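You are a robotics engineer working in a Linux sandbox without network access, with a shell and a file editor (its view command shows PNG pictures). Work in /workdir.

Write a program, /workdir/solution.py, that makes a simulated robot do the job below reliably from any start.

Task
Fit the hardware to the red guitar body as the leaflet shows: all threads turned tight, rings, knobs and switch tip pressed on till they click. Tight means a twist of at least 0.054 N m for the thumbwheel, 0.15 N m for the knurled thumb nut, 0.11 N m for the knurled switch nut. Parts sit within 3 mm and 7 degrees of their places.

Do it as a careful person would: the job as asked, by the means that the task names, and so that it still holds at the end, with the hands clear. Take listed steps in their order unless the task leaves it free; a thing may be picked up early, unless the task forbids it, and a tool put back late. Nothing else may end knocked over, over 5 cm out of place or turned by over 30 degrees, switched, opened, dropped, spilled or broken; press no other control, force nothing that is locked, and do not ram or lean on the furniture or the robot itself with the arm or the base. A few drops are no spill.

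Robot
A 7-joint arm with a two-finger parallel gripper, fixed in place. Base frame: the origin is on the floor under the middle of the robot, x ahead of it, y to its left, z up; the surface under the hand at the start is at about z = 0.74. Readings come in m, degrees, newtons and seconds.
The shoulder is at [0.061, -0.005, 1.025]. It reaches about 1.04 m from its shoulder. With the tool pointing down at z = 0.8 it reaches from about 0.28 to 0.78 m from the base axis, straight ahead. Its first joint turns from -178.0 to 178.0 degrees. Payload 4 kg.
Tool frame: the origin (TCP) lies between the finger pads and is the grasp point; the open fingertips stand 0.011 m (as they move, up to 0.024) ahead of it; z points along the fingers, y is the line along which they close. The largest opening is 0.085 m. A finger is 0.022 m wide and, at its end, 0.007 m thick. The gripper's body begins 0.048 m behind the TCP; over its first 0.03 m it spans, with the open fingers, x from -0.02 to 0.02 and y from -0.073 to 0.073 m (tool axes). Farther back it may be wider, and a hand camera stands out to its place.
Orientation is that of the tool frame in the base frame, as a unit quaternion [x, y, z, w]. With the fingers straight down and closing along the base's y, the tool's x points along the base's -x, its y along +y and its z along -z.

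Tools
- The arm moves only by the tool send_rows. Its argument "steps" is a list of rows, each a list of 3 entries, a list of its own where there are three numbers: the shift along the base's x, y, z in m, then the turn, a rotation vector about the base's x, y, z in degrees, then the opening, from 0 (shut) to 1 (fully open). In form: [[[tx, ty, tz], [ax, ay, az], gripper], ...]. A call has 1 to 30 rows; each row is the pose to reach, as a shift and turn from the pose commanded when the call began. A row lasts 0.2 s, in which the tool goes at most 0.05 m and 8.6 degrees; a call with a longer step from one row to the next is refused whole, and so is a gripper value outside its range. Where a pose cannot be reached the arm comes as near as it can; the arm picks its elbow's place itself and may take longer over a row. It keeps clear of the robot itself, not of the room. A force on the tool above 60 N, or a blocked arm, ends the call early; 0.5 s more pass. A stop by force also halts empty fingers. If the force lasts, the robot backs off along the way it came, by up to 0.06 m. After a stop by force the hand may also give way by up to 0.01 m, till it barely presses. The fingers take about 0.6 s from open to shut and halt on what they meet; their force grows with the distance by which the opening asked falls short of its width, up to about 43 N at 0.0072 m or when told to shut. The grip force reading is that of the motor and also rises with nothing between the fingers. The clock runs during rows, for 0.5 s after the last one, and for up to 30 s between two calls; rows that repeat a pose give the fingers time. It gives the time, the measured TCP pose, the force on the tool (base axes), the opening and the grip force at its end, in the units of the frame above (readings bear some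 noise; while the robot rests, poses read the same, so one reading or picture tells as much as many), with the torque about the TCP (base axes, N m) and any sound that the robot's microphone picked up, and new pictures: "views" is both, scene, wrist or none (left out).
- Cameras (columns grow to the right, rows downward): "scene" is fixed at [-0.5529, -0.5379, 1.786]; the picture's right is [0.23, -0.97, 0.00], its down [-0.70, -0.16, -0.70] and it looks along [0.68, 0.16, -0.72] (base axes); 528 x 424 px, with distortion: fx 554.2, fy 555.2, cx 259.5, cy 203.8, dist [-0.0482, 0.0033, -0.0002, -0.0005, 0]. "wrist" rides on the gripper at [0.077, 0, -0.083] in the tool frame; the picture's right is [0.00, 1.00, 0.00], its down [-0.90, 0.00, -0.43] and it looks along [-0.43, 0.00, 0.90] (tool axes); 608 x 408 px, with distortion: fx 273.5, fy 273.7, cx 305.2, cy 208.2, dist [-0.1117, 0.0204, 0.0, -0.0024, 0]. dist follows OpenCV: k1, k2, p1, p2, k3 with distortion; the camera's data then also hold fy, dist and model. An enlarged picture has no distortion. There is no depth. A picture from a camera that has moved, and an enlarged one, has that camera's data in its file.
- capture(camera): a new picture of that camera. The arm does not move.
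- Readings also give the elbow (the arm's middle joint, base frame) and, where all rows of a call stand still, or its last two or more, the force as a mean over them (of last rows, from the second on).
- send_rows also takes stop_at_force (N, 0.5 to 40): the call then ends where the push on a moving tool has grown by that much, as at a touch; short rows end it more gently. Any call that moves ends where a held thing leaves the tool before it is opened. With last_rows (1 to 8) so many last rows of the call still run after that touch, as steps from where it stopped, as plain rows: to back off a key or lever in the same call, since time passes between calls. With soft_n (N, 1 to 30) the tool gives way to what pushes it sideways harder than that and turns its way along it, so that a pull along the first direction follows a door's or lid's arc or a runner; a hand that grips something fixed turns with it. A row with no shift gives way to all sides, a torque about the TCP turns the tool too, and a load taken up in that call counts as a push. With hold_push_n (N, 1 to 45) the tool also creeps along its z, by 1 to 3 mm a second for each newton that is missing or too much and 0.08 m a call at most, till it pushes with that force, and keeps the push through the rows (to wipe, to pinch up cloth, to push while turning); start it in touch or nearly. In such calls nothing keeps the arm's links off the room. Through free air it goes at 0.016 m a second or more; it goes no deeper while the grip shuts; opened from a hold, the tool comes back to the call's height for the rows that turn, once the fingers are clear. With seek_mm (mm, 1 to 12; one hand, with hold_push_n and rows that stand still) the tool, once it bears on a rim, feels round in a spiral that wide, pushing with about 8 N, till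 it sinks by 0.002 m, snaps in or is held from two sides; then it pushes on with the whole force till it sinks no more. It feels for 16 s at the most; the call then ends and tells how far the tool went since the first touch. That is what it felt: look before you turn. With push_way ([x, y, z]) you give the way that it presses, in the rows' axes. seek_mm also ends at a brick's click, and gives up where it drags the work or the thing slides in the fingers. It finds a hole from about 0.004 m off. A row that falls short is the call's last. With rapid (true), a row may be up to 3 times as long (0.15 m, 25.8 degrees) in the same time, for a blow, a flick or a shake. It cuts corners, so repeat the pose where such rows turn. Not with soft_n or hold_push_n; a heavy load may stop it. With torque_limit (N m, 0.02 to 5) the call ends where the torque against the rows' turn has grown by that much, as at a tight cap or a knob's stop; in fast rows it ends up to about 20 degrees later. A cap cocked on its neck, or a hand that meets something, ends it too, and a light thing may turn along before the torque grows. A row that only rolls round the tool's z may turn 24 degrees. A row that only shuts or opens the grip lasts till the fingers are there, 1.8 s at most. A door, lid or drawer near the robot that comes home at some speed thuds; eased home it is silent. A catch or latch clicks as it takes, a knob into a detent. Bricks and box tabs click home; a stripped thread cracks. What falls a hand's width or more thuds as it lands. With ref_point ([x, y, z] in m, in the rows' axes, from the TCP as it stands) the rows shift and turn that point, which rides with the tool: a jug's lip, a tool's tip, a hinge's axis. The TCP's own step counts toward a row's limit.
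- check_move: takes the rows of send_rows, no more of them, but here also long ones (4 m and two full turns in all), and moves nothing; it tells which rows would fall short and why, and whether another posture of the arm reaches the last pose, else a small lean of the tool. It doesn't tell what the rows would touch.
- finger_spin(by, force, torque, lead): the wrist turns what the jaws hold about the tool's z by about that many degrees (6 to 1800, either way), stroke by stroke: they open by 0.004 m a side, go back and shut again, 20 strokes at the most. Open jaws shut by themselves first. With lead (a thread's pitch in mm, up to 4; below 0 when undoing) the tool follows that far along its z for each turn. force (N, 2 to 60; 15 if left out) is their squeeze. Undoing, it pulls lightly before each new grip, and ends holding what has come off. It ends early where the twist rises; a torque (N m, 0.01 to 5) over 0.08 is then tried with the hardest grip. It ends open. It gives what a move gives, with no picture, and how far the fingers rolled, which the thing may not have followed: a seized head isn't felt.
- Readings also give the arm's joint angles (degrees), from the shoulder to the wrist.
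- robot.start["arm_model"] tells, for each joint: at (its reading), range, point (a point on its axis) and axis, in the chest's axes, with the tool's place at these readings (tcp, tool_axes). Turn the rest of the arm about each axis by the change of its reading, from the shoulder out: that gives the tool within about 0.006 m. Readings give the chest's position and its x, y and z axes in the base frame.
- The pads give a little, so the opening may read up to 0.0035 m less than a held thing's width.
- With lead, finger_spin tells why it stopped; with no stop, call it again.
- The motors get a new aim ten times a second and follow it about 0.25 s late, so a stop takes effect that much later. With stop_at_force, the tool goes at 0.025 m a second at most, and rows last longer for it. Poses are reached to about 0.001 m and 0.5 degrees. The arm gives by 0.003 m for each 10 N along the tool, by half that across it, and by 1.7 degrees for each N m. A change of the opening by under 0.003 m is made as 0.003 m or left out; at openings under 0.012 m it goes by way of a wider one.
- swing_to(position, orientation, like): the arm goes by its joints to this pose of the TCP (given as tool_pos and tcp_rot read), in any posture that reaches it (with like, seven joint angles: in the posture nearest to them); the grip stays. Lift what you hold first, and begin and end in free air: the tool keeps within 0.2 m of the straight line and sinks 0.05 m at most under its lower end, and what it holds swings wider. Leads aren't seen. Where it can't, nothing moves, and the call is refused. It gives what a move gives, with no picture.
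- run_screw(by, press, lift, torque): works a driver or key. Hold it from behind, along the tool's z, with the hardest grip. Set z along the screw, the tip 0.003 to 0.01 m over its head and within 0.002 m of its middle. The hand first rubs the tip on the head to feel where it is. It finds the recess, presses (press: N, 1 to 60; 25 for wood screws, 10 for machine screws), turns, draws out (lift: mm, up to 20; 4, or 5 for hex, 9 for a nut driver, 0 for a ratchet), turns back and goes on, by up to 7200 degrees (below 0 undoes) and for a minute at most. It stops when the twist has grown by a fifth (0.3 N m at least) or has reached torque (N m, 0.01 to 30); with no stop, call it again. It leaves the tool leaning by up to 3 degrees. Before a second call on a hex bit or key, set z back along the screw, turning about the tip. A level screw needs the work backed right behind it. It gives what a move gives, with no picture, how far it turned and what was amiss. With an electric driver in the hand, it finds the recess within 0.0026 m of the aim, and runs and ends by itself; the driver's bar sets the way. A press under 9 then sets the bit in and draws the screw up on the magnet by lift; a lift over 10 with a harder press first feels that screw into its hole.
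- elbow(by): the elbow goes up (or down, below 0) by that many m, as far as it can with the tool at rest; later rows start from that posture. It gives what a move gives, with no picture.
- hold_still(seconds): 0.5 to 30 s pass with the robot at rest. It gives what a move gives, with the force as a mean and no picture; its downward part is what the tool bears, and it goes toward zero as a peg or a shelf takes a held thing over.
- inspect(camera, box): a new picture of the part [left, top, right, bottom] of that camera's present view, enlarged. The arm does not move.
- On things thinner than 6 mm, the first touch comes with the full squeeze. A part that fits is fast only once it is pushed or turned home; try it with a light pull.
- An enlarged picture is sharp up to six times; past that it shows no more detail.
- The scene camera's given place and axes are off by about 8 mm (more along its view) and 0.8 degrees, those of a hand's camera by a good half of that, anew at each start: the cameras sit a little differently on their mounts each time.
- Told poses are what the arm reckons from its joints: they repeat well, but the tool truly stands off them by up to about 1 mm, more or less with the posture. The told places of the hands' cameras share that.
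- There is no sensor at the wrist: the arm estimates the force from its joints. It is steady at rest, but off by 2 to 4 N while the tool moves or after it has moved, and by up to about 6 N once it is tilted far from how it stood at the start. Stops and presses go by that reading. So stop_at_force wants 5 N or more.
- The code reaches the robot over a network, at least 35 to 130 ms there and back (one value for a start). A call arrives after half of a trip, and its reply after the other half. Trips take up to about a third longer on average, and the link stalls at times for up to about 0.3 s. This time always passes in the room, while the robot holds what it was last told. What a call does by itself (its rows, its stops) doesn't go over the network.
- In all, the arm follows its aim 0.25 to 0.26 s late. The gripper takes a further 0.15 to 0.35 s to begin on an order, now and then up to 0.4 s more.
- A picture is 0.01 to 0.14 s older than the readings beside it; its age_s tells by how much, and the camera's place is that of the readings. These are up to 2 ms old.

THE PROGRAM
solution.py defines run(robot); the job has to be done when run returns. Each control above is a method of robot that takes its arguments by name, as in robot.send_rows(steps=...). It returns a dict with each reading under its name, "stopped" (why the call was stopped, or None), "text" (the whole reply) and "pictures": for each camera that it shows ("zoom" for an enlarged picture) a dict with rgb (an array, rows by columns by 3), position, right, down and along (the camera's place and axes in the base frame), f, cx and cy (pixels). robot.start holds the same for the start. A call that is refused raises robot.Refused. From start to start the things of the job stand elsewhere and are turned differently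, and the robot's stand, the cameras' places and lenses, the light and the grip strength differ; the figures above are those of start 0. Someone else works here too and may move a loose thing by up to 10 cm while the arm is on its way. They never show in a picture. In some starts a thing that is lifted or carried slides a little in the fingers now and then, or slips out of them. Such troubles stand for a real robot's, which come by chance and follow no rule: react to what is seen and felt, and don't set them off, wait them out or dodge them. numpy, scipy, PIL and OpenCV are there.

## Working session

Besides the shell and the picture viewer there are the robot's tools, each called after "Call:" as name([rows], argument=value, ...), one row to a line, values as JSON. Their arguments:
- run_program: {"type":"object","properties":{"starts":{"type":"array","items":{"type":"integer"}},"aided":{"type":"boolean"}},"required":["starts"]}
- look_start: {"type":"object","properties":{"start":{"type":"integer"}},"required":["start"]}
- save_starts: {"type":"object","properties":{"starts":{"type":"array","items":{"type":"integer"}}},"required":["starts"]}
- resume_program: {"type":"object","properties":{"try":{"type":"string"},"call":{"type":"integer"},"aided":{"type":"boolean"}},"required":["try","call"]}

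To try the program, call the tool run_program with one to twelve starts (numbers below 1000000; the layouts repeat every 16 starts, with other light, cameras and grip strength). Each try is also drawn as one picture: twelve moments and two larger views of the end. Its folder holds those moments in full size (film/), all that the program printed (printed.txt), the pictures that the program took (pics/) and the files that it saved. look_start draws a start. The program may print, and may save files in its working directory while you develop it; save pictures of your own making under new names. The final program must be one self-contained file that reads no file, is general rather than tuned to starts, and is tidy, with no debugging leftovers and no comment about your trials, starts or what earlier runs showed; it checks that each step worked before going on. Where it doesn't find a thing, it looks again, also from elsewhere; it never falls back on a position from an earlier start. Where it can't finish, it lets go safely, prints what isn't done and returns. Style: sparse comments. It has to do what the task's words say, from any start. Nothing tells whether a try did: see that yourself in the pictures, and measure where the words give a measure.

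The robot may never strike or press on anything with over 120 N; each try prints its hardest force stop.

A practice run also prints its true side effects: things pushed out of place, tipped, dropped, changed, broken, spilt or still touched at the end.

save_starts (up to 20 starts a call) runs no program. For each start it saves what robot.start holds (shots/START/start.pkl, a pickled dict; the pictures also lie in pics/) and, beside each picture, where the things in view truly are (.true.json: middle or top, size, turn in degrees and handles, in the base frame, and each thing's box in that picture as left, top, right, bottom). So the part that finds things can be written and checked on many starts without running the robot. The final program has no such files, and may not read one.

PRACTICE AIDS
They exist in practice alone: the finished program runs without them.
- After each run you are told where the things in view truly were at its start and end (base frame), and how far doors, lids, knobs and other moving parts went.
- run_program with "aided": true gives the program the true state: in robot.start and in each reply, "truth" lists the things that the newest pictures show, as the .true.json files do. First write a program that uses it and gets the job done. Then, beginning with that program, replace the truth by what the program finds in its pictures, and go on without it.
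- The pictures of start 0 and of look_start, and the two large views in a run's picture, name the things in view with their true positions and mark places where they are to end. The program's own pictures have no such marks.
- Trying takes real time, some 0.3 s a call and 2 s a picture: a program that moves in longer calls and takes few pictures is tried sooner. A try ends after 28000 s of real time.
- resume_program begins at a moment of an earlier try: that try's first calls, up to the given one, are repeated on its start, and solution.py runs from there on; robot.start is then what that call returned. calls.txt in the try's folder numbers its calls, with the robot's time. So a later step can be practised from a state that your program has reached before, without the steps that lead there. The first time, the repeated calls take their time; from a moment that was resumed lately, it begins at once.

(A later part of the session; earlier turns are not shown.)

```bash
cd /workdir && cat src/80_bench.py
```

```text
# ---------------------------------------------------------------- looking round and moving about

PATIENCE = 9000  # seconds


class Bench:
    """Knows where things are, and moves the hand among them."""

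    def __init__(self, robot):
        self.robot, self.hand = robot, Hand(robot)
        self.table, self.body, self.leaflet = None, None, (-0.3, 0.27)
        self.loose, self.fitted, self.held, self.placed = [], [], None, None
        self.grip, self.failed_grips, self.fumbles, self.returns, self.last_seen = None, [], 0, 0, None

    @property
    def load(self):
        return carried(self.held.pose, self.held.kind.corners) if self.held else np.zeros((0, 3))

    @property
    def known(self):
        return self.loose + self.fitted + ([self.held] if self.held else [])

    @property
    def missing(self):
        return [kind for kind in KINDS if sum(part.kind is kind for part in self.known) < kind.count]

    def relief(self, *without):
        loose = [part for part in self.loose if part not in without]
        return Relief(self.table, self.leaflet, self.body, self.fitted, loose)

    def floor_under(self, part):
        heights = self.relief(*self.loose).heights(carried(part.pose, part.kind.corners), 0)
        return float(np.percentile(heights, 60, method="lower"))

    def lost(self, part, why):
        """Forgets a part, to be looked for round where it was, and gives the setback to raise."""
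        self.last_seen = self.hand.pose[:3, 3] if part is self.held else part.middle
        self.loose = [other for other in self.loose if other is not part]
        self.held = None
        return Setback(f"the {part.kind.name} {why}")

    def mind_time(self):
        if self.hand.reply["clock"] > PATIENCE:
            raise Defeat("it takes too long")

    def spot_body(self):
        """The body's rough pose, seen from above where the scene camera shows it or else from other places."""
        hand, scene = self.hand, self.robot.start["pictures"]["scene"]
        spots = [carried(rough_body(View(scene, told_pose(scene)))[1], [-0.02, -0.03, 0])]
        for spot in spots + [carried(about(2, a), [0.48, 0, TABLE_Z + BODY_HEIGHT]) for a in (0, -45, -90, 45, 90)]:
            hand.swing(hand.aimed(spot, 0.42, hand.bearing(spot), 25.5))
            score, body = rough_body(hand.wrap(hand.zoom(np.zeros(2), np.full(2, np.inf))))
            if score > 0.25:
                return body
        raise Defeat("the guitar body is nowhere to be seen")

    def find_body(self):
        """Measures the body's pose and the hand camera's mount from all round."""
        hand, body = self.hand, self.spot_body()
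        views, poses = [], []
        for x, distance, yaw, lean in [(0, 0.26, 0, 10), (-0.09, 0.25, 80, 0), (0.09, 0.25, 80, 5),
                                       (-0.09, 0.25, -80, 5), (0.09, 0.25, -80, 0), (0, 0.21, 0, -5)]:
            hand.follow([hand.aimed(carried(body, [x, 0, 0]), distance, heading(body[:3, 1]) + yaw, lean)])
            view = hand.look(carried(body, padded(box([-0.065, 0.065], [-0.036, 0.036], [0]), 0.012 if views else 0.03)))
            score, pose = locate_body(view, body)
            if score > 0.45:
                if not views:
                    body = level(np.r_[pose[:2, 3], body[2, 3]], heading(pose[:3, 0]))
                views.append(view)
                poses.append(pose)
        if len(views) < 4:
            raise Setback("the body's cavities are not seen")
        mount, body, error = calibrate(views, poses)
        if error > MM:
            raise Setback("the views of the body disagree")
        hand.mount, self.body, self.table = mount, body, lifted(body, -BODY_HEIGHT)

    def move_body(self, body):
        """Takes a new pose for the body, and for all that it carries."""
        for part in self.fitted + [part for part in self.loose if part.on_body] + [self.placed] * bool(self.placed):
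            part.pose = body @ inverse(self.body) @ part.pose
        self.body = body

    def check_body(self):
        """Looks at the whole body, and follows it if it has slid."""
        fittings = np.array([np.r_[at, 0] * MM for at in FITTINGS])
        self.travel(self.viewpoint(carried(self.body, [-0.03, -0.02, 0]), 0.33, 0, 22))
        view = self.look(carried(self.body, padded(fittings, 0.03)))
        found = locate_body(view, self.body, heights=(0, 7))[1]
        guesses = self.body, level(np.r_[found[:2, 3], self.body[2, 3]], heading(found[:3, 0]))
        view.screens = []
        fits = [refine([view], BODY_FEATURES, guess, (1.5, 1.5, 0.01, 0.01, 0.01, 0.6)) for guess in guesses]
        score, body = max(((support([view], BODY_FEATURES, fit), fit) for fit in fits), key=lambda fit: fit[0])
        slid = np.linalg.norm(carried(body - self.body, fittings), axis=1).max()
        if slid > 0.0015 and score > max(0.45, support([view], BODY_FEATURES, self.body) + 0.1):
            self.move_body(body)

    def overlook(self, target, tiles, half):
        """Views of tiles of the table from a pose above them."""
        self.travel(target)
        return [self.look(carried(self.table, box([x - half[0], x + half[0]], [y - half[1], y + half[1]], [0])))
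                for x, y in tiles]

    def survey(self, kinds=KINDS + RESTS):
        """Finds the loose parts and their rests beside the body and in front of it."""
        self.hand.order = FULL_OPENING
        found, sides = [], []
        for x, y, lean in ((-0.345, 0.06, 25.5), (-0.015, -0.19, 12), (0.315, 0.06, 25.5)):
            above = self.hand.aimed(carried(self.table, [x, y, 0]), 0.42, heading(self.table[:3, 1]), lean)
            if y > 0:
                views = self.overlook(above, [(x, y + shift) for shift in (-0.18, 0, 0.18)], (0.15, 0.1))
                found += sightings(views, kinds, self.table @ frame([x, y, 0]), (0.13, 0.27))
                sides += views
            else:
                views = self.overlook(above, [(x - 0.12, -0.16), (x + 0.12, -0.16)], (0.14, 0.09))
                found += sightings(views, kinds, self.table @ frame([x, -0.16, 0]), (0.21, 0.045))
        self.leaflet = leaflet_sides(sides, self.table)
        self.loose = [part for part in self.loose if part.on_body or part.views or part.kind not in kinds]
        self.loose += sifted(found, self.known)

    def take_stock(self):
        """Surveys again, and looks on the body for what is then missing."""
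        kinds = [kind for kind in KINDS if kind not in self.missing]
        self.survey(kinds + RESTS)
        for kind, x in product(kinds, (-0.11, 0.07)):
            if kind in self.missing:
                self.scan(kind, x, 0, 0)

    def scan(self, kind, x, y, yaw):
        """Looks widely round a place for a part that lies flat, on the table or on the body."""
        above = self.viewpoint(carried(self.table, [x, y, 0]), 0.36, yaw, 22)
        views = self.overlook(above, [(x, y - 0.06), (x, y + 0.06)], (0.14, 0.08))
        found = []
        for surface in [self.table] + [lifted(self.table, BODY_HEIGHT)] * bool(abs(x + 0.02) < 0.33):
            found += [part for part in sightings(views, [kind], surface @ frame([x, y, 0]), (0.125, 0.125), 0.06)
                      if abs(self.floor_under(part) - surface[2, 3]) < 0.022]
        for part in sifted(found, self.known):
            self.hunt(kind, *carried(inverse(self.table), part.middle)[:2], yaw, 0.025)

    def hunt(self, kind, x, y, yaw, half=0.065):
        """Looks close to a place for a part in any attitude, from above and then from the sides."""
        relief, spot, found = self.relief(), carried(self.table, [x, y, 0]), []
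        spot[2] = relief.heights(spot, 0)
        self.travel(self.viewpoint(spot, 0.28, yaw, 25))
        ring = spot + np.c_[circle(2 * (half + kind.radius)), np.zeros(36)]
        hunt = Hunt(self.look(ring), kind, relief, self.known)
        for poses in islice(hunt.suspects(spot, half), 3):
            side_views = []
            for turn in (-60, 60):
                self.travel(self.viewpoint(poses[0][:3, 3], 0.21, turn, -5))
                side_views.append(self.view_of(poses[0], kind, 0.025))
            found.append(hunt.confirmed(poses, side_views))
            if found[-1].score > 0.75:
                break
        best = max(found, key=lambda part: part.score, default=None)
        if best and best.score > (0.58 if yaw else 0.66):
            self.loose.append(best)

    def search(self, kind):
        """Looks where a part was last seen, then ever farther from there, then all over again from other sides."""
        self.hand.order = FULL_OPENING
        wide = [(x, y) for y in (-0.09, 0.1) for x in (-0.36, -0.14, 0.08, 0.31)] + [(-0.36, 0.27), (0.31, 0.27)]
        close = [(x, y) for x in np.arange(-0.41, 0.4, 0.13) for y in np.arange(-0.14, 0.3, 0.13)
                 if y < LEAFLET_FOOT or not self.leaflet[0] < x < self.leaflet[1]]
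        looks = [(self.scan, at, 0.6) for at in wide] + [(self.hunt, at, 1.0) for at in close]
        if self.last_seen is not None:
            near = carried(inverse(self.table), self.last_seen)[:2]
            looks = [(self.scan, near, 0.0), (self.hunt, near, 0.0)] + looks
            looks.sort(key=lambda look: look[2] * np.linalg.norm(near - look[1]))
        rounds = sorted(product((0, 70, -70), enumerate(looks)), key=lambda r: r[1][0] * (5 if r[0] else 1))
        for yaw, (_, (look, at, _)) in rounds:
            self.mind_time()
            try:
                look(kind, *at, yaw)
            except Setback as setback:
                print(f"Passing over a place: {setback}.")
            if kind not in self.missing:
                return
        raise Defeat(f"a {kind.name} is nowhere to be seen")

    def headroom(self, relief, tool):
        """By how much a pose must rise for the hand and its load to be well clear."""
        hand = self.hand
        if self.held:
            need = max(relief.intrusion(tool, [hand.width], 6), relief.depth(carried(tool, self.load), 6)) + 0.01
        else:
            need = relief.intrusion(tool, np.linspace(*sorted((hand.order, hand.width)), 3), 6) + 0.022
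        return max(0.0, need)

    def route(self, goal):
        """The way to a pose, low over what is in the way and round the leaflet."""
        hand, relief, load = self.hand, self.relief(), self.load
        opening = max(hand.order, hand.width)

        def detour(T):
            x, y, _ = carried(relief.back, T[:3, 3])
            side = min(0, self.leaflet[0] - 0.13 - x) if x < 0 else max(0, self.leaflet[1] + 0.13 - x)
            aside = frame(self.table[:3, 0] * side * (y > 0.15)) @ T
            return [aside, frame(-self.table[:3, 1] * max(0, y - 0.04)) @ aside]

        def raised(poses):
            need = np.array([self.headroom(relief, T) for T in poses])
            s = np.cumsum([0] + [np.linalg.norm((a - b)[:2, 3]) + 0.003 for a, b in zip(poses, poses[1:])])
            z = np.array([T[2, 3] for T in poses])
            slack = (np.abs(s[:, None] - s) - 0.02).clip(0) + 1.0 * (need == 0)
            rise = ((z + need - slack).max(1) - z).clip(0)
            return [hand.within_reach(lifted(T, h)) for T, h in zip(poses, rise)]
        start = hand.pose
        out, back = detour(start), detour(goal)
        wanted = min([0.015] + [relief.gap(T, opening, load) - 0.002 for T in (start, goal)])
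        routes = []
        for way in ([], [out[1], back[1]], out + back[::-1]):
            poses = raised(hand.path([start] + way + [goal]))
            routes.append((min(wanted, *(relief.gap(T, opening, load) for T in poses)), poses))
            if routes[-1][0] >= wanted:
                break
        gap, poses = max(routes, key=lambda route: route[0])
        if gap < min(wanted, 0) - 0.003:
            raise Setback("there is no way round the leaflet")
        return poses + [goal, goal]

    def travel(self, goal):
        hand = self.hand
        for _ in range(2):
            if hand.flipped and not self.held:
                hand.unflip()
            hand.follow(self.route(goal))
            if self.held or not hand.flipped:
                return

    def look(self, points):
        view = self.hand.look(points)
        view.screens = [(part.kind.shape, part.pose) for part in self.fitted]
        return view

    def view_of(self, pose, kind, margin=0.008):
        return self.look(padded(carried(pose, kind.corners), margin))

    def viewpoint(self, target, distance, yaw, lean):
        """A free pose from which to see the target."""
        relief, hand = self.relief(), self.hand
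        for back, turn in product((0, 0.04, 0.09, 0.16), (0, -30, 30, -60, 60)):
            T = hand.aimed(target, distance + back, hand.bearing(target) + yaw + turn, lean)
            if relief.gap(T, hand.order) > 0.015 and relief.intrusion(T, [hand.order], 6) < -0.01 and hand.keeps_clear(T):
                return T
        raise Setback("there is no room to look from")
```

```bash
cd /workdir && cat src/85_handling.py
```

```text
# ---------------------------------------------------------------- picking up and setting down

TOPPLE_GAP = 0.024


class Handler(Bench):
    """Picks parts up and lays them down."""

    def watch(self, part):
        """Corrects a loose part's pose from a close look."""
        view = self.view_of(part.pose, part.kind)
        part.views = part.views[-2:] + [view]
        pose = fit_part(part.views, part.kind, part.pose, self.floor_under(part), 0.06)
        upright = frame(UP * part.kind.height / 2, pose[:3, :3].T)
        pose = refine([view], part.kind.shape, pose, (0.6, 0.6, 0.01, 0.01, 0.01, 0.01), upright)
        afloat = (len(part.views) < 3 and not part.kind.perch
                  and self.relief(part).depth(carried(pose, part.kind.inside), 3) < -0.003)
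        if afloat or support([view], part.kind.shape, pose) < 0.5:
            raise self.lost(part, "is not where it was")
        part.pose = part.kind.plain(pose, part.pose[:3, 2])

    def study(self, part):
        """Looks from two sides at a part that may have slid askew on its rest."""
        if part.kind in (WHEEL, WASHER) and not part.views:
            for yaw in (-60, 60):
                self.travel(self.viewpoint(part.middle, 0.2, yaw, -5))
                self.watch(part)

    def best_grip(self, part):
        """The best grip that the arm can get to and that has not failed before."""
        def cost(grip):
            return grip.cost + 4 * sum(alike(grip.tool, T, 0.01, 15) for T in self.failed_grips)
        options = sorted(grips(part, self.relief(part), self.hand), key=cost)[:30]
        grip = next((grip for grip in options if self.can_enter(grip.tool)), None)
        if (grip is None or self.fumbles >= 3) and len(part.views) > 2 and self.drag(part):
            raise self.lost(part, "had to be dragged to a better place")
        if grip is None:
            raise self.lost(part, "cannot be gripped where it seems to lie")
        return grip

    def can_enter(self, tool):
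        return self.hand.keeps_clear(self.hand.within_reach(tool @ frame(-0.045 * UP)), tool)

    def drag(self, part):
        """Slides a part under the fingertips to where there is more room; tells whether there was a way."""
        hand, self.fumbles = self.hand, 0
        for tool, shift in islice(drags(part, self.relief(part), self.floor_under(part), hand), 8):
            if self.can_enter(tool):
                hand.order = 0.0
                self.travel(hand.within_reach(tool @ frame(-0.035 * UP)))
                hand.settle(tool @ frame(-0.012 * UP))
                hand.line(tool @ frame(0.012 * UP), 0.001, stop_at_force=6)
                hand.send([hand.pose] * 4, hold_push_n=6, push_way=[0, 0, -1])
                hand.line(frame(shift) @ hand.pose, 0.002, hold_push_n=6, push_way=[0, 0, -1], stop_at_force=12)
                hand.line(hand.within_reach(hand.pose @ frame(-0.04 * UP)), 0.01)
                part.pose = frame(shift) @ part.pose
                return True
        return False

    def neighbour_to_move(self, part):
        """A loose part that is too close for a safe grip on this one, if there is any."""
        def risk(target, *gone):
            return min((grip.risk for grip in grips(target, self.relief(target, *gone), self.hand)), default=99)
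        near = sorted((other for other in self.loose if other is not part and other.kind not in RESTS
                       and part.gap_to(other) < 0.04), key=part.gap_to)
        worry = risk(part) if near else 0
        if worry >= 2 and risk(part, *near) <= worry - 2:
            return min((other for other in near if risk(other) < worry), key=lambda other: risk(part, other), default=None)

    def approach(self, part):
        """Comes close to a part, looking on the way, till the best grip holds good."""
        hand = self.hand
        self.study(part)
        for looks in range(5):
            self.grip = self.best_grip(part)
            start = self.grip.tool @ frame(-0.045 * UP)
            if looks and alike(start, hand.pose, 0.008, 11.5):
                break
            hand.order = self.grip.opening
            self.travel(hand.within_reach(start))
            self.watch(part)
        return self.grip

    def grasp(self, part, grip):
        hand = self.hand
        hand.order = grip.opening
        self.fumbles += 1
        hand.line(grip.tool @ frame(-0.028 * UP), rest=2)
        hand.line(grip.tool, 0.003, stop_at_force=8)
        if apart(hand.pose, grip.tool) > 0.0025:
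            hand.line(hand.pose @ frame(-0.02 * UP))
            raise self.lost(part, "has something in the fingers' way")
        if grip.bite < 0.0035 and hand.lower(lifted(grip.tool, -0.006)) > 0.0008:
            hand.line(lifted(hand.pose, fingertip(grip.width) - fingertip(grip.opening) - 0.0008))
        elif abs(hand.pose[2, 3] - grip.tool[2, 3]) > 0.0005:
            hand.line(grip.tool, 0.001, rest=2, stop_at_force=8)
        hand.open(max(0.0, grip.width - 0.009))
        if not -0.004 < hand.width - grip.width < 0.003:
            raise self.lost(part, "was not gripped")
        self.loose.remove(part)
        miss = inverse(hand.pose) @ grip.tool
        part.pose, part.views = nudge(np.r_[miss[:3, 3], rotvec(miss)] * (1, 0, 1, 0, 1, 0)) @ grip.held, []
        self.held = part
        if hand.line(hand.within_reach(lifted(hand.pose, 0.016)), 0.004, stop_at_force=15):
            raise self.lost(part, "did not come up")
        self.feel_hold()
        self.fumbles = 0

    @property
    def slipped(self):
        return self.held and self.hand.width < min(self.hand.order + 0.002, self.grip.width - 0.004)

    def feel_hold(self):
        if self.slipped:
            raise self.lost(self.held, "has slipped out of the fingers")

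    def spoiled(self, why):
        """Marks the grip as one to be changed, and gives the setback to raise."""
        self.grip = self.grip._replace(final=False)
        return Setback(f"the {self.held.kind.name} {why}")

    def upside_down(self):
        """Marks the held part as one to be turned over, and gives the setback to raise."""
        part = self.held
        part.pose, part.sided = part.kind.turned_over(part.pose), True
        return self.spoiled("does not catch, so it is taken to be upside down")

    def check_hold(self):
        """Measures how the part sits between the fingers: as it was taken, or sunk, or shifted in any way."""
        self.feel_hold()
        part, shape = self.held, self.held.kind.shape
        view = self.view_of(self.hand.pose @ part.pose, part.kind, 0.006)
        axes = frame(UP * part.kind.height / 2, part.pose[:3, :3].T)
        guesses = [((0.5, 0.3, 0.01, 0.01, 0.01, 0.5), 0.1)]
        if tilt_of(part.pose) < 10:
            guesses += [((0.2, 0.3, 2, 0.01, 0.01, 0.5), 0.03), ((2, 0.3, 2, 2, 6, 2), 0.0)]
        fits = []
        for spread, odds in guesses:
            fit = refine([view], shape, view.tool @ part.pose, spread, axes)
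            score, held = support([view], shape, fit), inverse(view.tool) @ fit
            if score > 0.5:
                fits.append((score + odds - 0.1 * max(0.0, abs(held[0, 3] - part.pose[0, 3]) / MM - 0.6), held))
        if not fits:
            raise self.spoiled("sits askew in the fingers")
        part.pose = max(fits, key=lambda fit: fit[0])[1]

    def let_go(self, gap=0.008, back=0.03):
        hand = self.hand
        self.held = None
        hand.open(min(hand.width + gap, FULL_OPENING))
        hand.line(hand.within_reach(hand.pose @ frame(-back * UP)), 0.01)

    def strain(self, relief, tool, gap):
        """How awkward it is to let go at a pose, and by how much the fingers must stay above it."""
        hand = self.hand
        joints = hand.joints(lifted(tool, 0.035)) and hand.joints(tool)
        if not joints or relief.gap(tool, hand.width + gap, self.load) < 0.01:
            return np.inf, 0.0
        rise = max(0.0, relief.intrusion(tool, (hand.width, hand.width + gap), 2))
        return rise / 0.002 + abs(joints[6]) / 70 + abs(joints[4]) / 90, rise

    def resting_places(self, lying, surface, patches, margin):
        """Free poses for the held part on patches of a surface, the easiest first."""
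        part, relief, places = self.held, self.relief(), []
        footprint = part.kind.inside * (1.1, 1.1, 1)
        for at, yaw in product(patches, range(0, 360, 15)):
            pose = surface @ level(np.r_[at, 0] * MM, yaw) @ lying
            under, tool = carried(pose, footprint), pose @ inverse(part.pose)
            flat = np.abs(np.r_[relief.heights(under, 0), relief.heights(under, margin)] - surface[2, 3]).max() < MM
            if flat and all(part.at(pose).gap_to(other) > gap for other, gap in part.hinders):
                cost, rise = self.strain(relief, tool, 0.012)
                if cost < np.inf and rise < part.kind.fall(lying) and tool[2, 2] < -0.4:
                    places.append((cost, pose, rise))
        return [place[1:] for place in sorted(places, key=lambda place: place[0])]

    def brinks(self, lying):
        """Tool poses that let the held part fall into a posture on the body, the lower finger beyond the edge."""
        kind, relief, places = self.held.kind, self.relief(), []
        tool = toppling(kind, self.held.pose, lying)
        if tool is None:
            return []
        room = grid(np.linspace(-0.022, 0.022, 9), np.linspace(-0.008 - kind.length / 2, kind.length / 2, 23))
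        for (point, way), turn, inset in product(zip(*along(BODY_OUTLINE, 0, 12)), (-15, 0, 15), (0.021, 0.016)):
            place = self.body @ level(point, heading(-way) + turn) @ frame([0, -inset, 0])
            heights = relief.heights(carried(place, room), 0) - self.body[2, 3]
            if heights.max() < MM and heights[room[..., 1] < 0.008].min() > -MM:
                cost, rise = self.strain(relief, place @ tool, TOPPLE_GAP)
                if cost < np.inf and rise == 0:
                    places.append((cost - 100 * inset + abs(turn) / 30, place @ tool))
        return [tool for _, tool in sorted(places, key=lambda place: place[0])]

    def lay(self, tool, height, gap):
        """Lowers the held part till it touches, or to a height above a pose, and lets go."""
        self.travel(lifted(tool, height + 0.014))
        self.feel_hold()
        self.hand.lower(lifted(tool, height))
        self.let_go(gap)

    def set_aside(self):
        """Lays the held part down, the right way up if it can be, where it can be taken in a better grip."""
        part, relief = self.held, self.relief()
        grounds = [(self.body, FREE_PATCHES, 4), (self.table, TABLE_PATCHES, 13)][::-1 if part.hinders else 1]
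        grounds.append((self.table, TABLE_PATCHES, 4))
        for turns_left, lying in enumerate(part.kind.preferred):
            places = next(filter(None, (self.resting_places(lying, *ground) for ground in grounds)), None)
            if places:
                break
            for tool in self.brinks(lying)[:10]:
                if self.hand.keeps_clear(lifted(tool, 0.012)):
                    self.lay(tool, -0.003, TOPPLE_GAP)
                    self.last_seen = carried(tool, part.middle)
                    return self.search(part.kind)
        else:
            raise Setback(f"there is no place to lay the {part.kind.name} down")

        def prospects(place):
            return sum(grip.cost < 6 + 7 * turns_left for grip in grips(part.at(place[0]), relief, self.hand))
        pose, rise = next((place for need in ((4, 1) if turns_left else (1,)) for place in places[:40]
                           if prospects(place) >= need), places[0])
        self.lay(pose @ inverse(part.pose), rise - 0.001, 0.01)
        part.pose, part.hinders = pose, []
        self.loose.append(part)
```

```bash
cd /workdir && cat src/87_fitting.py src/90_run.py
```

```text
# ---------------------------------------------------------------- the job

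# The fingers turn a nut by sweep degrees a stroke, their tips so many mm above the body and offset from its axis.
Stroke = namedtuple("Stroke", "tips offset sweep")
Thread = namedtuple("Thread", "turns torque first last")
WHEEL_THREAD = Thread(3, 0.14, Stroke(1.8, 0, 210), Stroke(1.8, 0, 210))
SWITCH_THREAD = Thread(6, 0.2, Stroke(3.5, 0, 210), Stroke(3.5, 0, 210))
STUD_THREAD = Thread(6, 0.25, Stroke(18.2, 0, 210), Stroke(12.5, 3, 34))


class Job:
    """A part's place on the body; heights (mm) of the fitting's top, and of the part's foot when put on and when home."""

    def __init__(self, name, kind, at, entry, rest, home, thread=None):
        self.name, self.kind, self.at, self.thread = name, kind, at, thread
        self.seat, self.depth, self.play = level(np.r_[at, home] * MM), (entry - home) * MM, (rest - home) * MM
        self.press = rest > home and not thread


JOBS = ([Job("thumbwheel", WHEEL, at, 19.1, 5.4, 3.1, WHEEL_THREAD) for at in POSTS]
        + [Job("switch washer", WASHER, SWITCH, 21, 0, 0), Job("tailpiece", TAILPIECE, (-133, 0), 21.1, 2.1, 2.1),
           Job("switch nut", SWITCH_NUT, SWITCH, 21, 8.1, 2, SWITCH_THREAD)]
        + [Job("thumb nut", THUMB_NUT, at, 21.1, 17.7, 10, STUD_THREAD) for at in STUDS]
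        + [Job("pad", PAD, at, 0, -20, -20) for at in CAVITIES]
        + [Job(f"{colour} pickup", PICKUP, at, 0, -12, -12) for colour, at in zip(("black", "silver"), CAVITIES)]
        + [Job("ring", RING, at, 10, 1.6, 0) for at in CAVITIES]
        + [Job("pickguard", GUARD, (48.8, -73.3), 13.2, 7, 7), Job("bridge", BRIDGE, (-89, 0), 19.1, 8.1, 8.1),
           Job("switch tip", TIP, SWITCH, 21, 13.5, 12)]
        + [Job(f"{colour} knob", KNOB, at, 12.2, 3.8, 2.3) for colour, at in zip(("black", "black", "gold", "gold"), POTS)])


class Fitter(Handler):
    """Fits the parts one by one."""

    def choose(self, job):
        """The easiest part to take among those that suit; the dark ones of a kind are fitted first."""
        while job.kind in self.missing:
            self.search(job.kind)
        wanted = sum(other.name == job.name for other in JOBS[len(self.fitted):])
        parts = sorted((part for part in self.loose if part.kind is job.kind), key=lambda part: part.colour[0])
        for part in parts:
            if apart(part.pose, self.body @ job.seat) < job.kind.radius + job.depth:
                return part
        return min(parts[:wanted], key=lambda part: -5 * part.on_body + min(
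            (grip.cost for grip in grips(part, self.relief(part), self.hand)), default=99))

    def hindrance(self, part, place):
        """A loose part that must be moved before this one can be taken and brought to its place."""
        for other in self.loose:
            if other is not part and other.on_body and other.gap_to(place) < 0.022:
                return other
        self.study(part)
        return self.neighbour_to_move(part)

    def seat_under(self, job, part):
        """The job's seat, turned as the part is, if the part already lies on its fitting."""
        seat, corners = self.body @ job.seat, job.kind.corners
        turn = heading((inverse(seat) @ part.pose)[:3, 0])
        seat = seat @ about(2, turn - wrapped(turn, job.kind.period) if job.kind.period else turn)
        off = carried(inverse(seat) @ part.pose, corners) - corners
        sunk = job.kind is PAD and np.abs(off[:, :2]).max() < 0.008 and part.middle[2] < self.body[2, 3]
        if sunk or np.abs(off[:, :2]).max() < 0.0018 and off[:, 2].max() < job.play + 0.0025:
            return seat

    def put_on(self, job):
        """Gets a suitable part onto its fitting, changing the grip as need be; tells whether it was not there yet."""
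        for _ in range(10):
            if not self.held:
                part = self.choose(job)
                seat = self.seat_under(job, part)
                self.returns += seat is not None
                if seat is not None and (self.returns % 2 or not job.play):
                    self.loose.remove(part)
                    self.placed, part.pose = part, seat
                    return False
                place = Part(job.kind, self.body @ job.seat)
                target = self.hindrance(part, place) or part
                target.hinders = [] if target is part else [(part, 0.045), (place, 0.026)]
                self.grasp(target, self.approach(target))
                part.views = []
                if seat is not None and target is part and job.kind.reversible:
                    raise self.upside_down()
            if self.grip.final and not self.held.hinders:
                seat = self.insert(job)
                if job.press and tilt_of(self.hand.pose) < 10:
                    self.hand.press(job.play + 0.0006)
                self.placed = Part(job.kind, seat)
                self.let_go(0.007)
                return True
            self.failed_grips.append(self.grip.tool)
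            self.set_aside()
        raise Setback(f"the {job.name} cannot be taken upright")

    def sight_body(self, at):
        """The body's pose as the fittings near a place show it from here."""
        def near(p):
            return np.hypot(*np.subtract(p, at)) < 60
        solids = sum((FITTINGS[place] for place in FITTINGS if near(place)), [])
        solids += [Solid(circle(job.kind.width / MM, *job.at), *(job.seat[2, 3] + np.r_[0, job.kind.height]) / MM)
                   for job in JOBS[:len(self.fitted)] if job.thread and near(job.at)]
        shape = Shape(solids, [rim for place, rim in RIMS.items() if near(place)])
        points = np.vstack([solid.corners for solid in shape.solids] + [p for p, _ in shape.marks])
        view = self.look(carried(self.body, padded(points, 0.006)))
        view.screens.append((self.held.kind.shape, view.tool @ self.held.pose))
        fits = [refine([view], shape, self.body, (doubt, doubt, 0.01, 0.01, 0.01, 0.01), frame(np.r_[at, 0] * MM))
                for doubt in (0.6, 2.5)]
        score, body = max(((support([view], shape, fit) - 0.15 * i, fit) for i, fit in enumerate(fits)),
                          key=lambda fit: fit[0])
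        if score > 0.55 and apart(body, self.body) > 0.0012:
            self.move_body(body)
        return body if score > 0.45 else self.body

    def insert(self, job):
        """Lowers the held part onto its fitting as far as it or the fingers will go; gives its seat."""
        hand, relief, part = self.hand, self.relief(), self.held

        def tool(body, turn, height=0.0):
            return lifted(body @ job.seat @ about(2, turn) @ inverse(part.pose), height)
        cost, turn = min((self.strain(relief, tool(self.body, turn), 0.008)[0], turn)
                         for turn in range(0, 360, job.kind.period or 10))
        if cost == np.inf:
            raise self.spoiled("cannot be brought to its place in this grip")
        above = tool(self.body, turn, job.depth + 0.014)
        aside = (-0.02, 0, 0) if job.kind.radius < 0.015 else (-0.03, job.kind.width / 2 + 0.018, 0)
        aside = frame(carried(level((0, 0, 0), heading(above[:3, 0])), aside)) @ above
        headroom = max(self.headroom(relief, T) for T in hand.path([aside, above]))
        self.travel(lifted(aside, headroom))
        self.check_hold()
        body, relief = self.sight_body(job.at), self.relief()
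        hand.line(tool(body, turn, job.depth + 0.014 + headroom))
        hand.settle(tool(body, turn, job.depth + 0.002))
        rise = max(-0.001, relief.intrusion(tool(body, turn), (hand.width, hand.width + 0.006)) + 0.0008)
        stop = max(rise, job.play)
        enough = stop + np.clip((job.depth - stop) / 2, 0.002, 0.003)
        self.feel_hold()
        hand.clicked = False
        height = rise + hand.lower(tool(body, turn, rise))
        for _ in range(3):
            if height > enough and job.kind is not PAD:
                hand.seek()
                height = rise + hand.pose[2, 3] - tool(body, turn, rise)[2, 3]
        self.feel_hold()
        slid_through = job.thread and height < 0.3 * job.play
        if job.kind is PAD or height < enough and not slid_through:
            return body @ job.seat @ about(2, turn)
        hand.line(tool(body, turn, job.depth + 0.01), 0.005)
        if slid_through:
            raise self.upside_down()
        part.misses += 1
        raise Setback(f"the {job.name} did not go on") if part.misses % 2 else self.spoiled("does not go on")

    def wring(self, job, tool):
        """Whether the nut bears its torque."""
        hand = self.hand
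        hand.settle(tool)
        outcome = hand.ask("finger_spin", by=14, torque=job.thread.torque, lead=0.05)
        hand.open(hand.order)
        return "rose to the torque" in str(outcome)

    def tighten(self, job, fresh):
        """Runs a nut down its thread in long strokes, then with the fingers deep beside it till it is tight."""
        hand, across = self.hand, self.body[:3, 1]
        turns, _, first, last = job.thread
        wide, shut = job.kind.width + 0.007, job.kind.width - 0.003

        def tool(stroke, turn):
            axis = np.r_[self.placed.pose[:2, 3], self.body[2, 3] + stroke.tips * MM + fingertip(job.kind.width)]
            return level(axis, turn) @ pointing(across * np.copysign(stroke.offset * MM, job.at[1]), heading(across))

        def turning(stroke, turn):
            now = wrapped(heading(hand.pose[:3, 0]) - heading(across))
            return [tool(stroke, a) for a in np.linspace(now, turn, 3 + int(abs(turn - now) / (8 if stroke.offset else 23)))]

        def twist(stroke, **limit):
            hand.roll(turning(stroke, stroke.sweep / 2), wide)
            return hand.roll(turning(stroke, -stroke.sweep / 2), shut, **limit)

        def get_round(stroke):
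            hand.order = wide
            self.travel(lifted(tool(stroke, 0), 0.025))
            hand.settle(lifted(tool(stroke, 0), 0.019))
            return hand.lower(tool(stroke, 0)) < 0.002
        left, tight = 360 * turns, False
        if not get_round(first if fresh else last):
            return False
        if fresh:
            for _ in range(int(0.8 * left / first.sweep)):
                twist(first)
                left -= first.sweep
            if first != last:
                hand.roll(turning(first, 0), wide)
                if not get_round(last):
                    return False
        for count in range(360 * turns // last.sweep + 15):
            if twist(last, torque_limit=0.33) or count >= left // last.sweep:
                turn = 6 + (10 if last.offset else 15) * (1 - count % 3)
                hand.roll(turning(last, turn), wide)
                tight = all(self.wring(job, tool(last, turn)) for _ in range(2))
                if tight:
                    break
        hand.line(lifted(hand.pose, 0.035), 0.01)
        hand.ask("elbow", by=0.2)
        return tight

    def touch(self, job, seat):
        """Sets the fingertips on a placed part; gives the tool's pose where it would be seated."""
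        hand = self.hand
        hand.order = (PICKUP.width + 0.005) * (job.kind is RING)
        tool = pointing(carried(seat, UP * job.kind.height) + UP * fingertip(hand.order), heading(self.body[:3, 1]))
        above = lifted(tool, max(0.025, job.depth + 0.008))
        self.travel(above)
        hand.settle(lifted(above, -0.006))
        hand.lower(lifted(tool, -0.004))
        return tool

    def press(self, job, seat):
        """Presses a part home with the fingertips."""
        hand, tool = self.hand, self.touch(job, seat)
        if job.kind is RING:
            hand.open(PICKUP.width + 0.0015)
        hand.press(0.01)
        if job.kind is RING:
            hand.open(PICKUP.width + 0.005)
        hand.line(lifted(tool, 0.035), 0.01)

    def tamp(self, job, seat):
        """Whether a pad is felt on its cavity's floor, after pushes on its middle and its ends if need be."""
        hand = self.hand
        for y in (0, -0.022, 0.022, 0):
            tool = self.touch(job, seat @ frame([0, y, 0]))
            if hand.pose[2, 3] > tool[2, 3] + 0.0012:
                hand.lower(lifted(tool, -0.004), 15)
            error = hand.pose[2, 3] - tool[2, 3]
            hand.line(lifted(tool, 0.045), 0.01)
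            if y == 0 and not 0.002 < error < job.depth - 0.003:
                return abs(error) < 0.002
        return False

    def sits(self, job, leeway=0.0):
        """Whether the placed part is seen on its seat, or at most leeway above it."""
        for yaw in (0, 50, -50):
            if yaw > 0:
                self.check_body()
            seat = self.placed.pose
            if yaw:
                self.travel(self.viewpoint(seat[:3, 3], 0.19, yaw, 0))
            view = self.view_of(seat, job.kind, 0.012)
            view.screens.append((CAVITY_WALLS, self.body))
            pose = refine([view], job.kind.shape, lifted(seat, leeway / 2), (0.4, 0.4, 2.5, 1, 1, 0.5))
            x, y, z = carried(inverse(seat), pose[:3, 3])
            if (support([view], job.kind.shape, pose) > 0.6 and np.hypot(x, y) < 0.0025
                    and -0.003 < z < leeway + 0.0025 and tilt_of(pose) < 5):
                return True
        return False

    def fit(self, job):
        hand = self.hand
        fresh = not self.placed and self.put_on(job)
        part, seen = self.placed, bool(self.placed.views)
        for _ in range(2):
            if job.press and not hand.clicked and (seen or self.sits(job, 0.005)):
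                self.press(job, part.pose)
        fast = self.tighten(job, fresh) if job.thread else hand.clicked or not job.press
        if fast and job.kind is THUMB_NUT:
            self.check_body()
        done = fast and (self.tamp(job, part.pose) if job.kind is PAD else seen or self.sits(job))
        self.placed = None
        if not done:
            raise self.lost(part, "is not in its place" if fast else "is not fast")
        self.fitted.append(part)
        hand.clicked, self.failed_grips, self.returns = False, [], 0

    def recover(self):
        """Comes free after a setback."""
        hand = self.hand
        if self.grip:
            self.failed_grips.append(self.grip.tool)
        hand.unload()
        if self.slipped:
            print(f"Also, {self.lost(self.held, 'has slipped out of the fingers')}.")
        if self.held:
            hand.line(hand.within_reach(lifted(hand.pose, 0.01)), 0.01)
        else:
            self.let_go()
        if hand.flipped:
            hand.unflip()
        if self.loose and not self.held:
            self.check_body()

    def persist(self, step, *arguments):
        """Repeats a step after setbacks, now and then taking stock of the whole bench."""
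        for attempt in range(30):
            self.mind_time()
            try:
                if attempt:
                    self.recover()
                if attempt % 5 == 4 and self.loose and not (self.held or self.placed):
                    self.take_stock()
                return step(*arguments)
            except Setback as setback:
                print(f"Setback: {setback}.")
        raise Defeat("too many setbacks in a row")

    def withdraw(self):
        """Lays down what is still held and takes the hand away."""
        hand = self.hand
        if self.held:
            try:
                self.set_aside()
            except Setback:
                hand.line(lifted(hand.pose, -0.15), 0.005, stop_at_force=7)
                self.let_go()
        hand.line(hand.within_reach(lifted(hand.pose, 0.08)))


def run(robot):
    fitter = Fitter(robot)
    try:
        fitter.persist(fitter.find_body)
        fitter.persist(fitter.survey)
        for job in JOBS:
            fitter.persist(fitter.fit, job)
    except (Defeat, Setback) as trouble:
        print(f"Giving up: {trouble}.")
    try:
        fitter.withdraw()
    except (Defeat, Setback) as trouble:
        print(f"The hand could not be withdrawn: {trouble}.")
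    left = JOBS[len(fitter.fitted):]
    print("Not fitted: " + ", ".join(job.name for job in left) if left else "All the hardware is fitted.")
```

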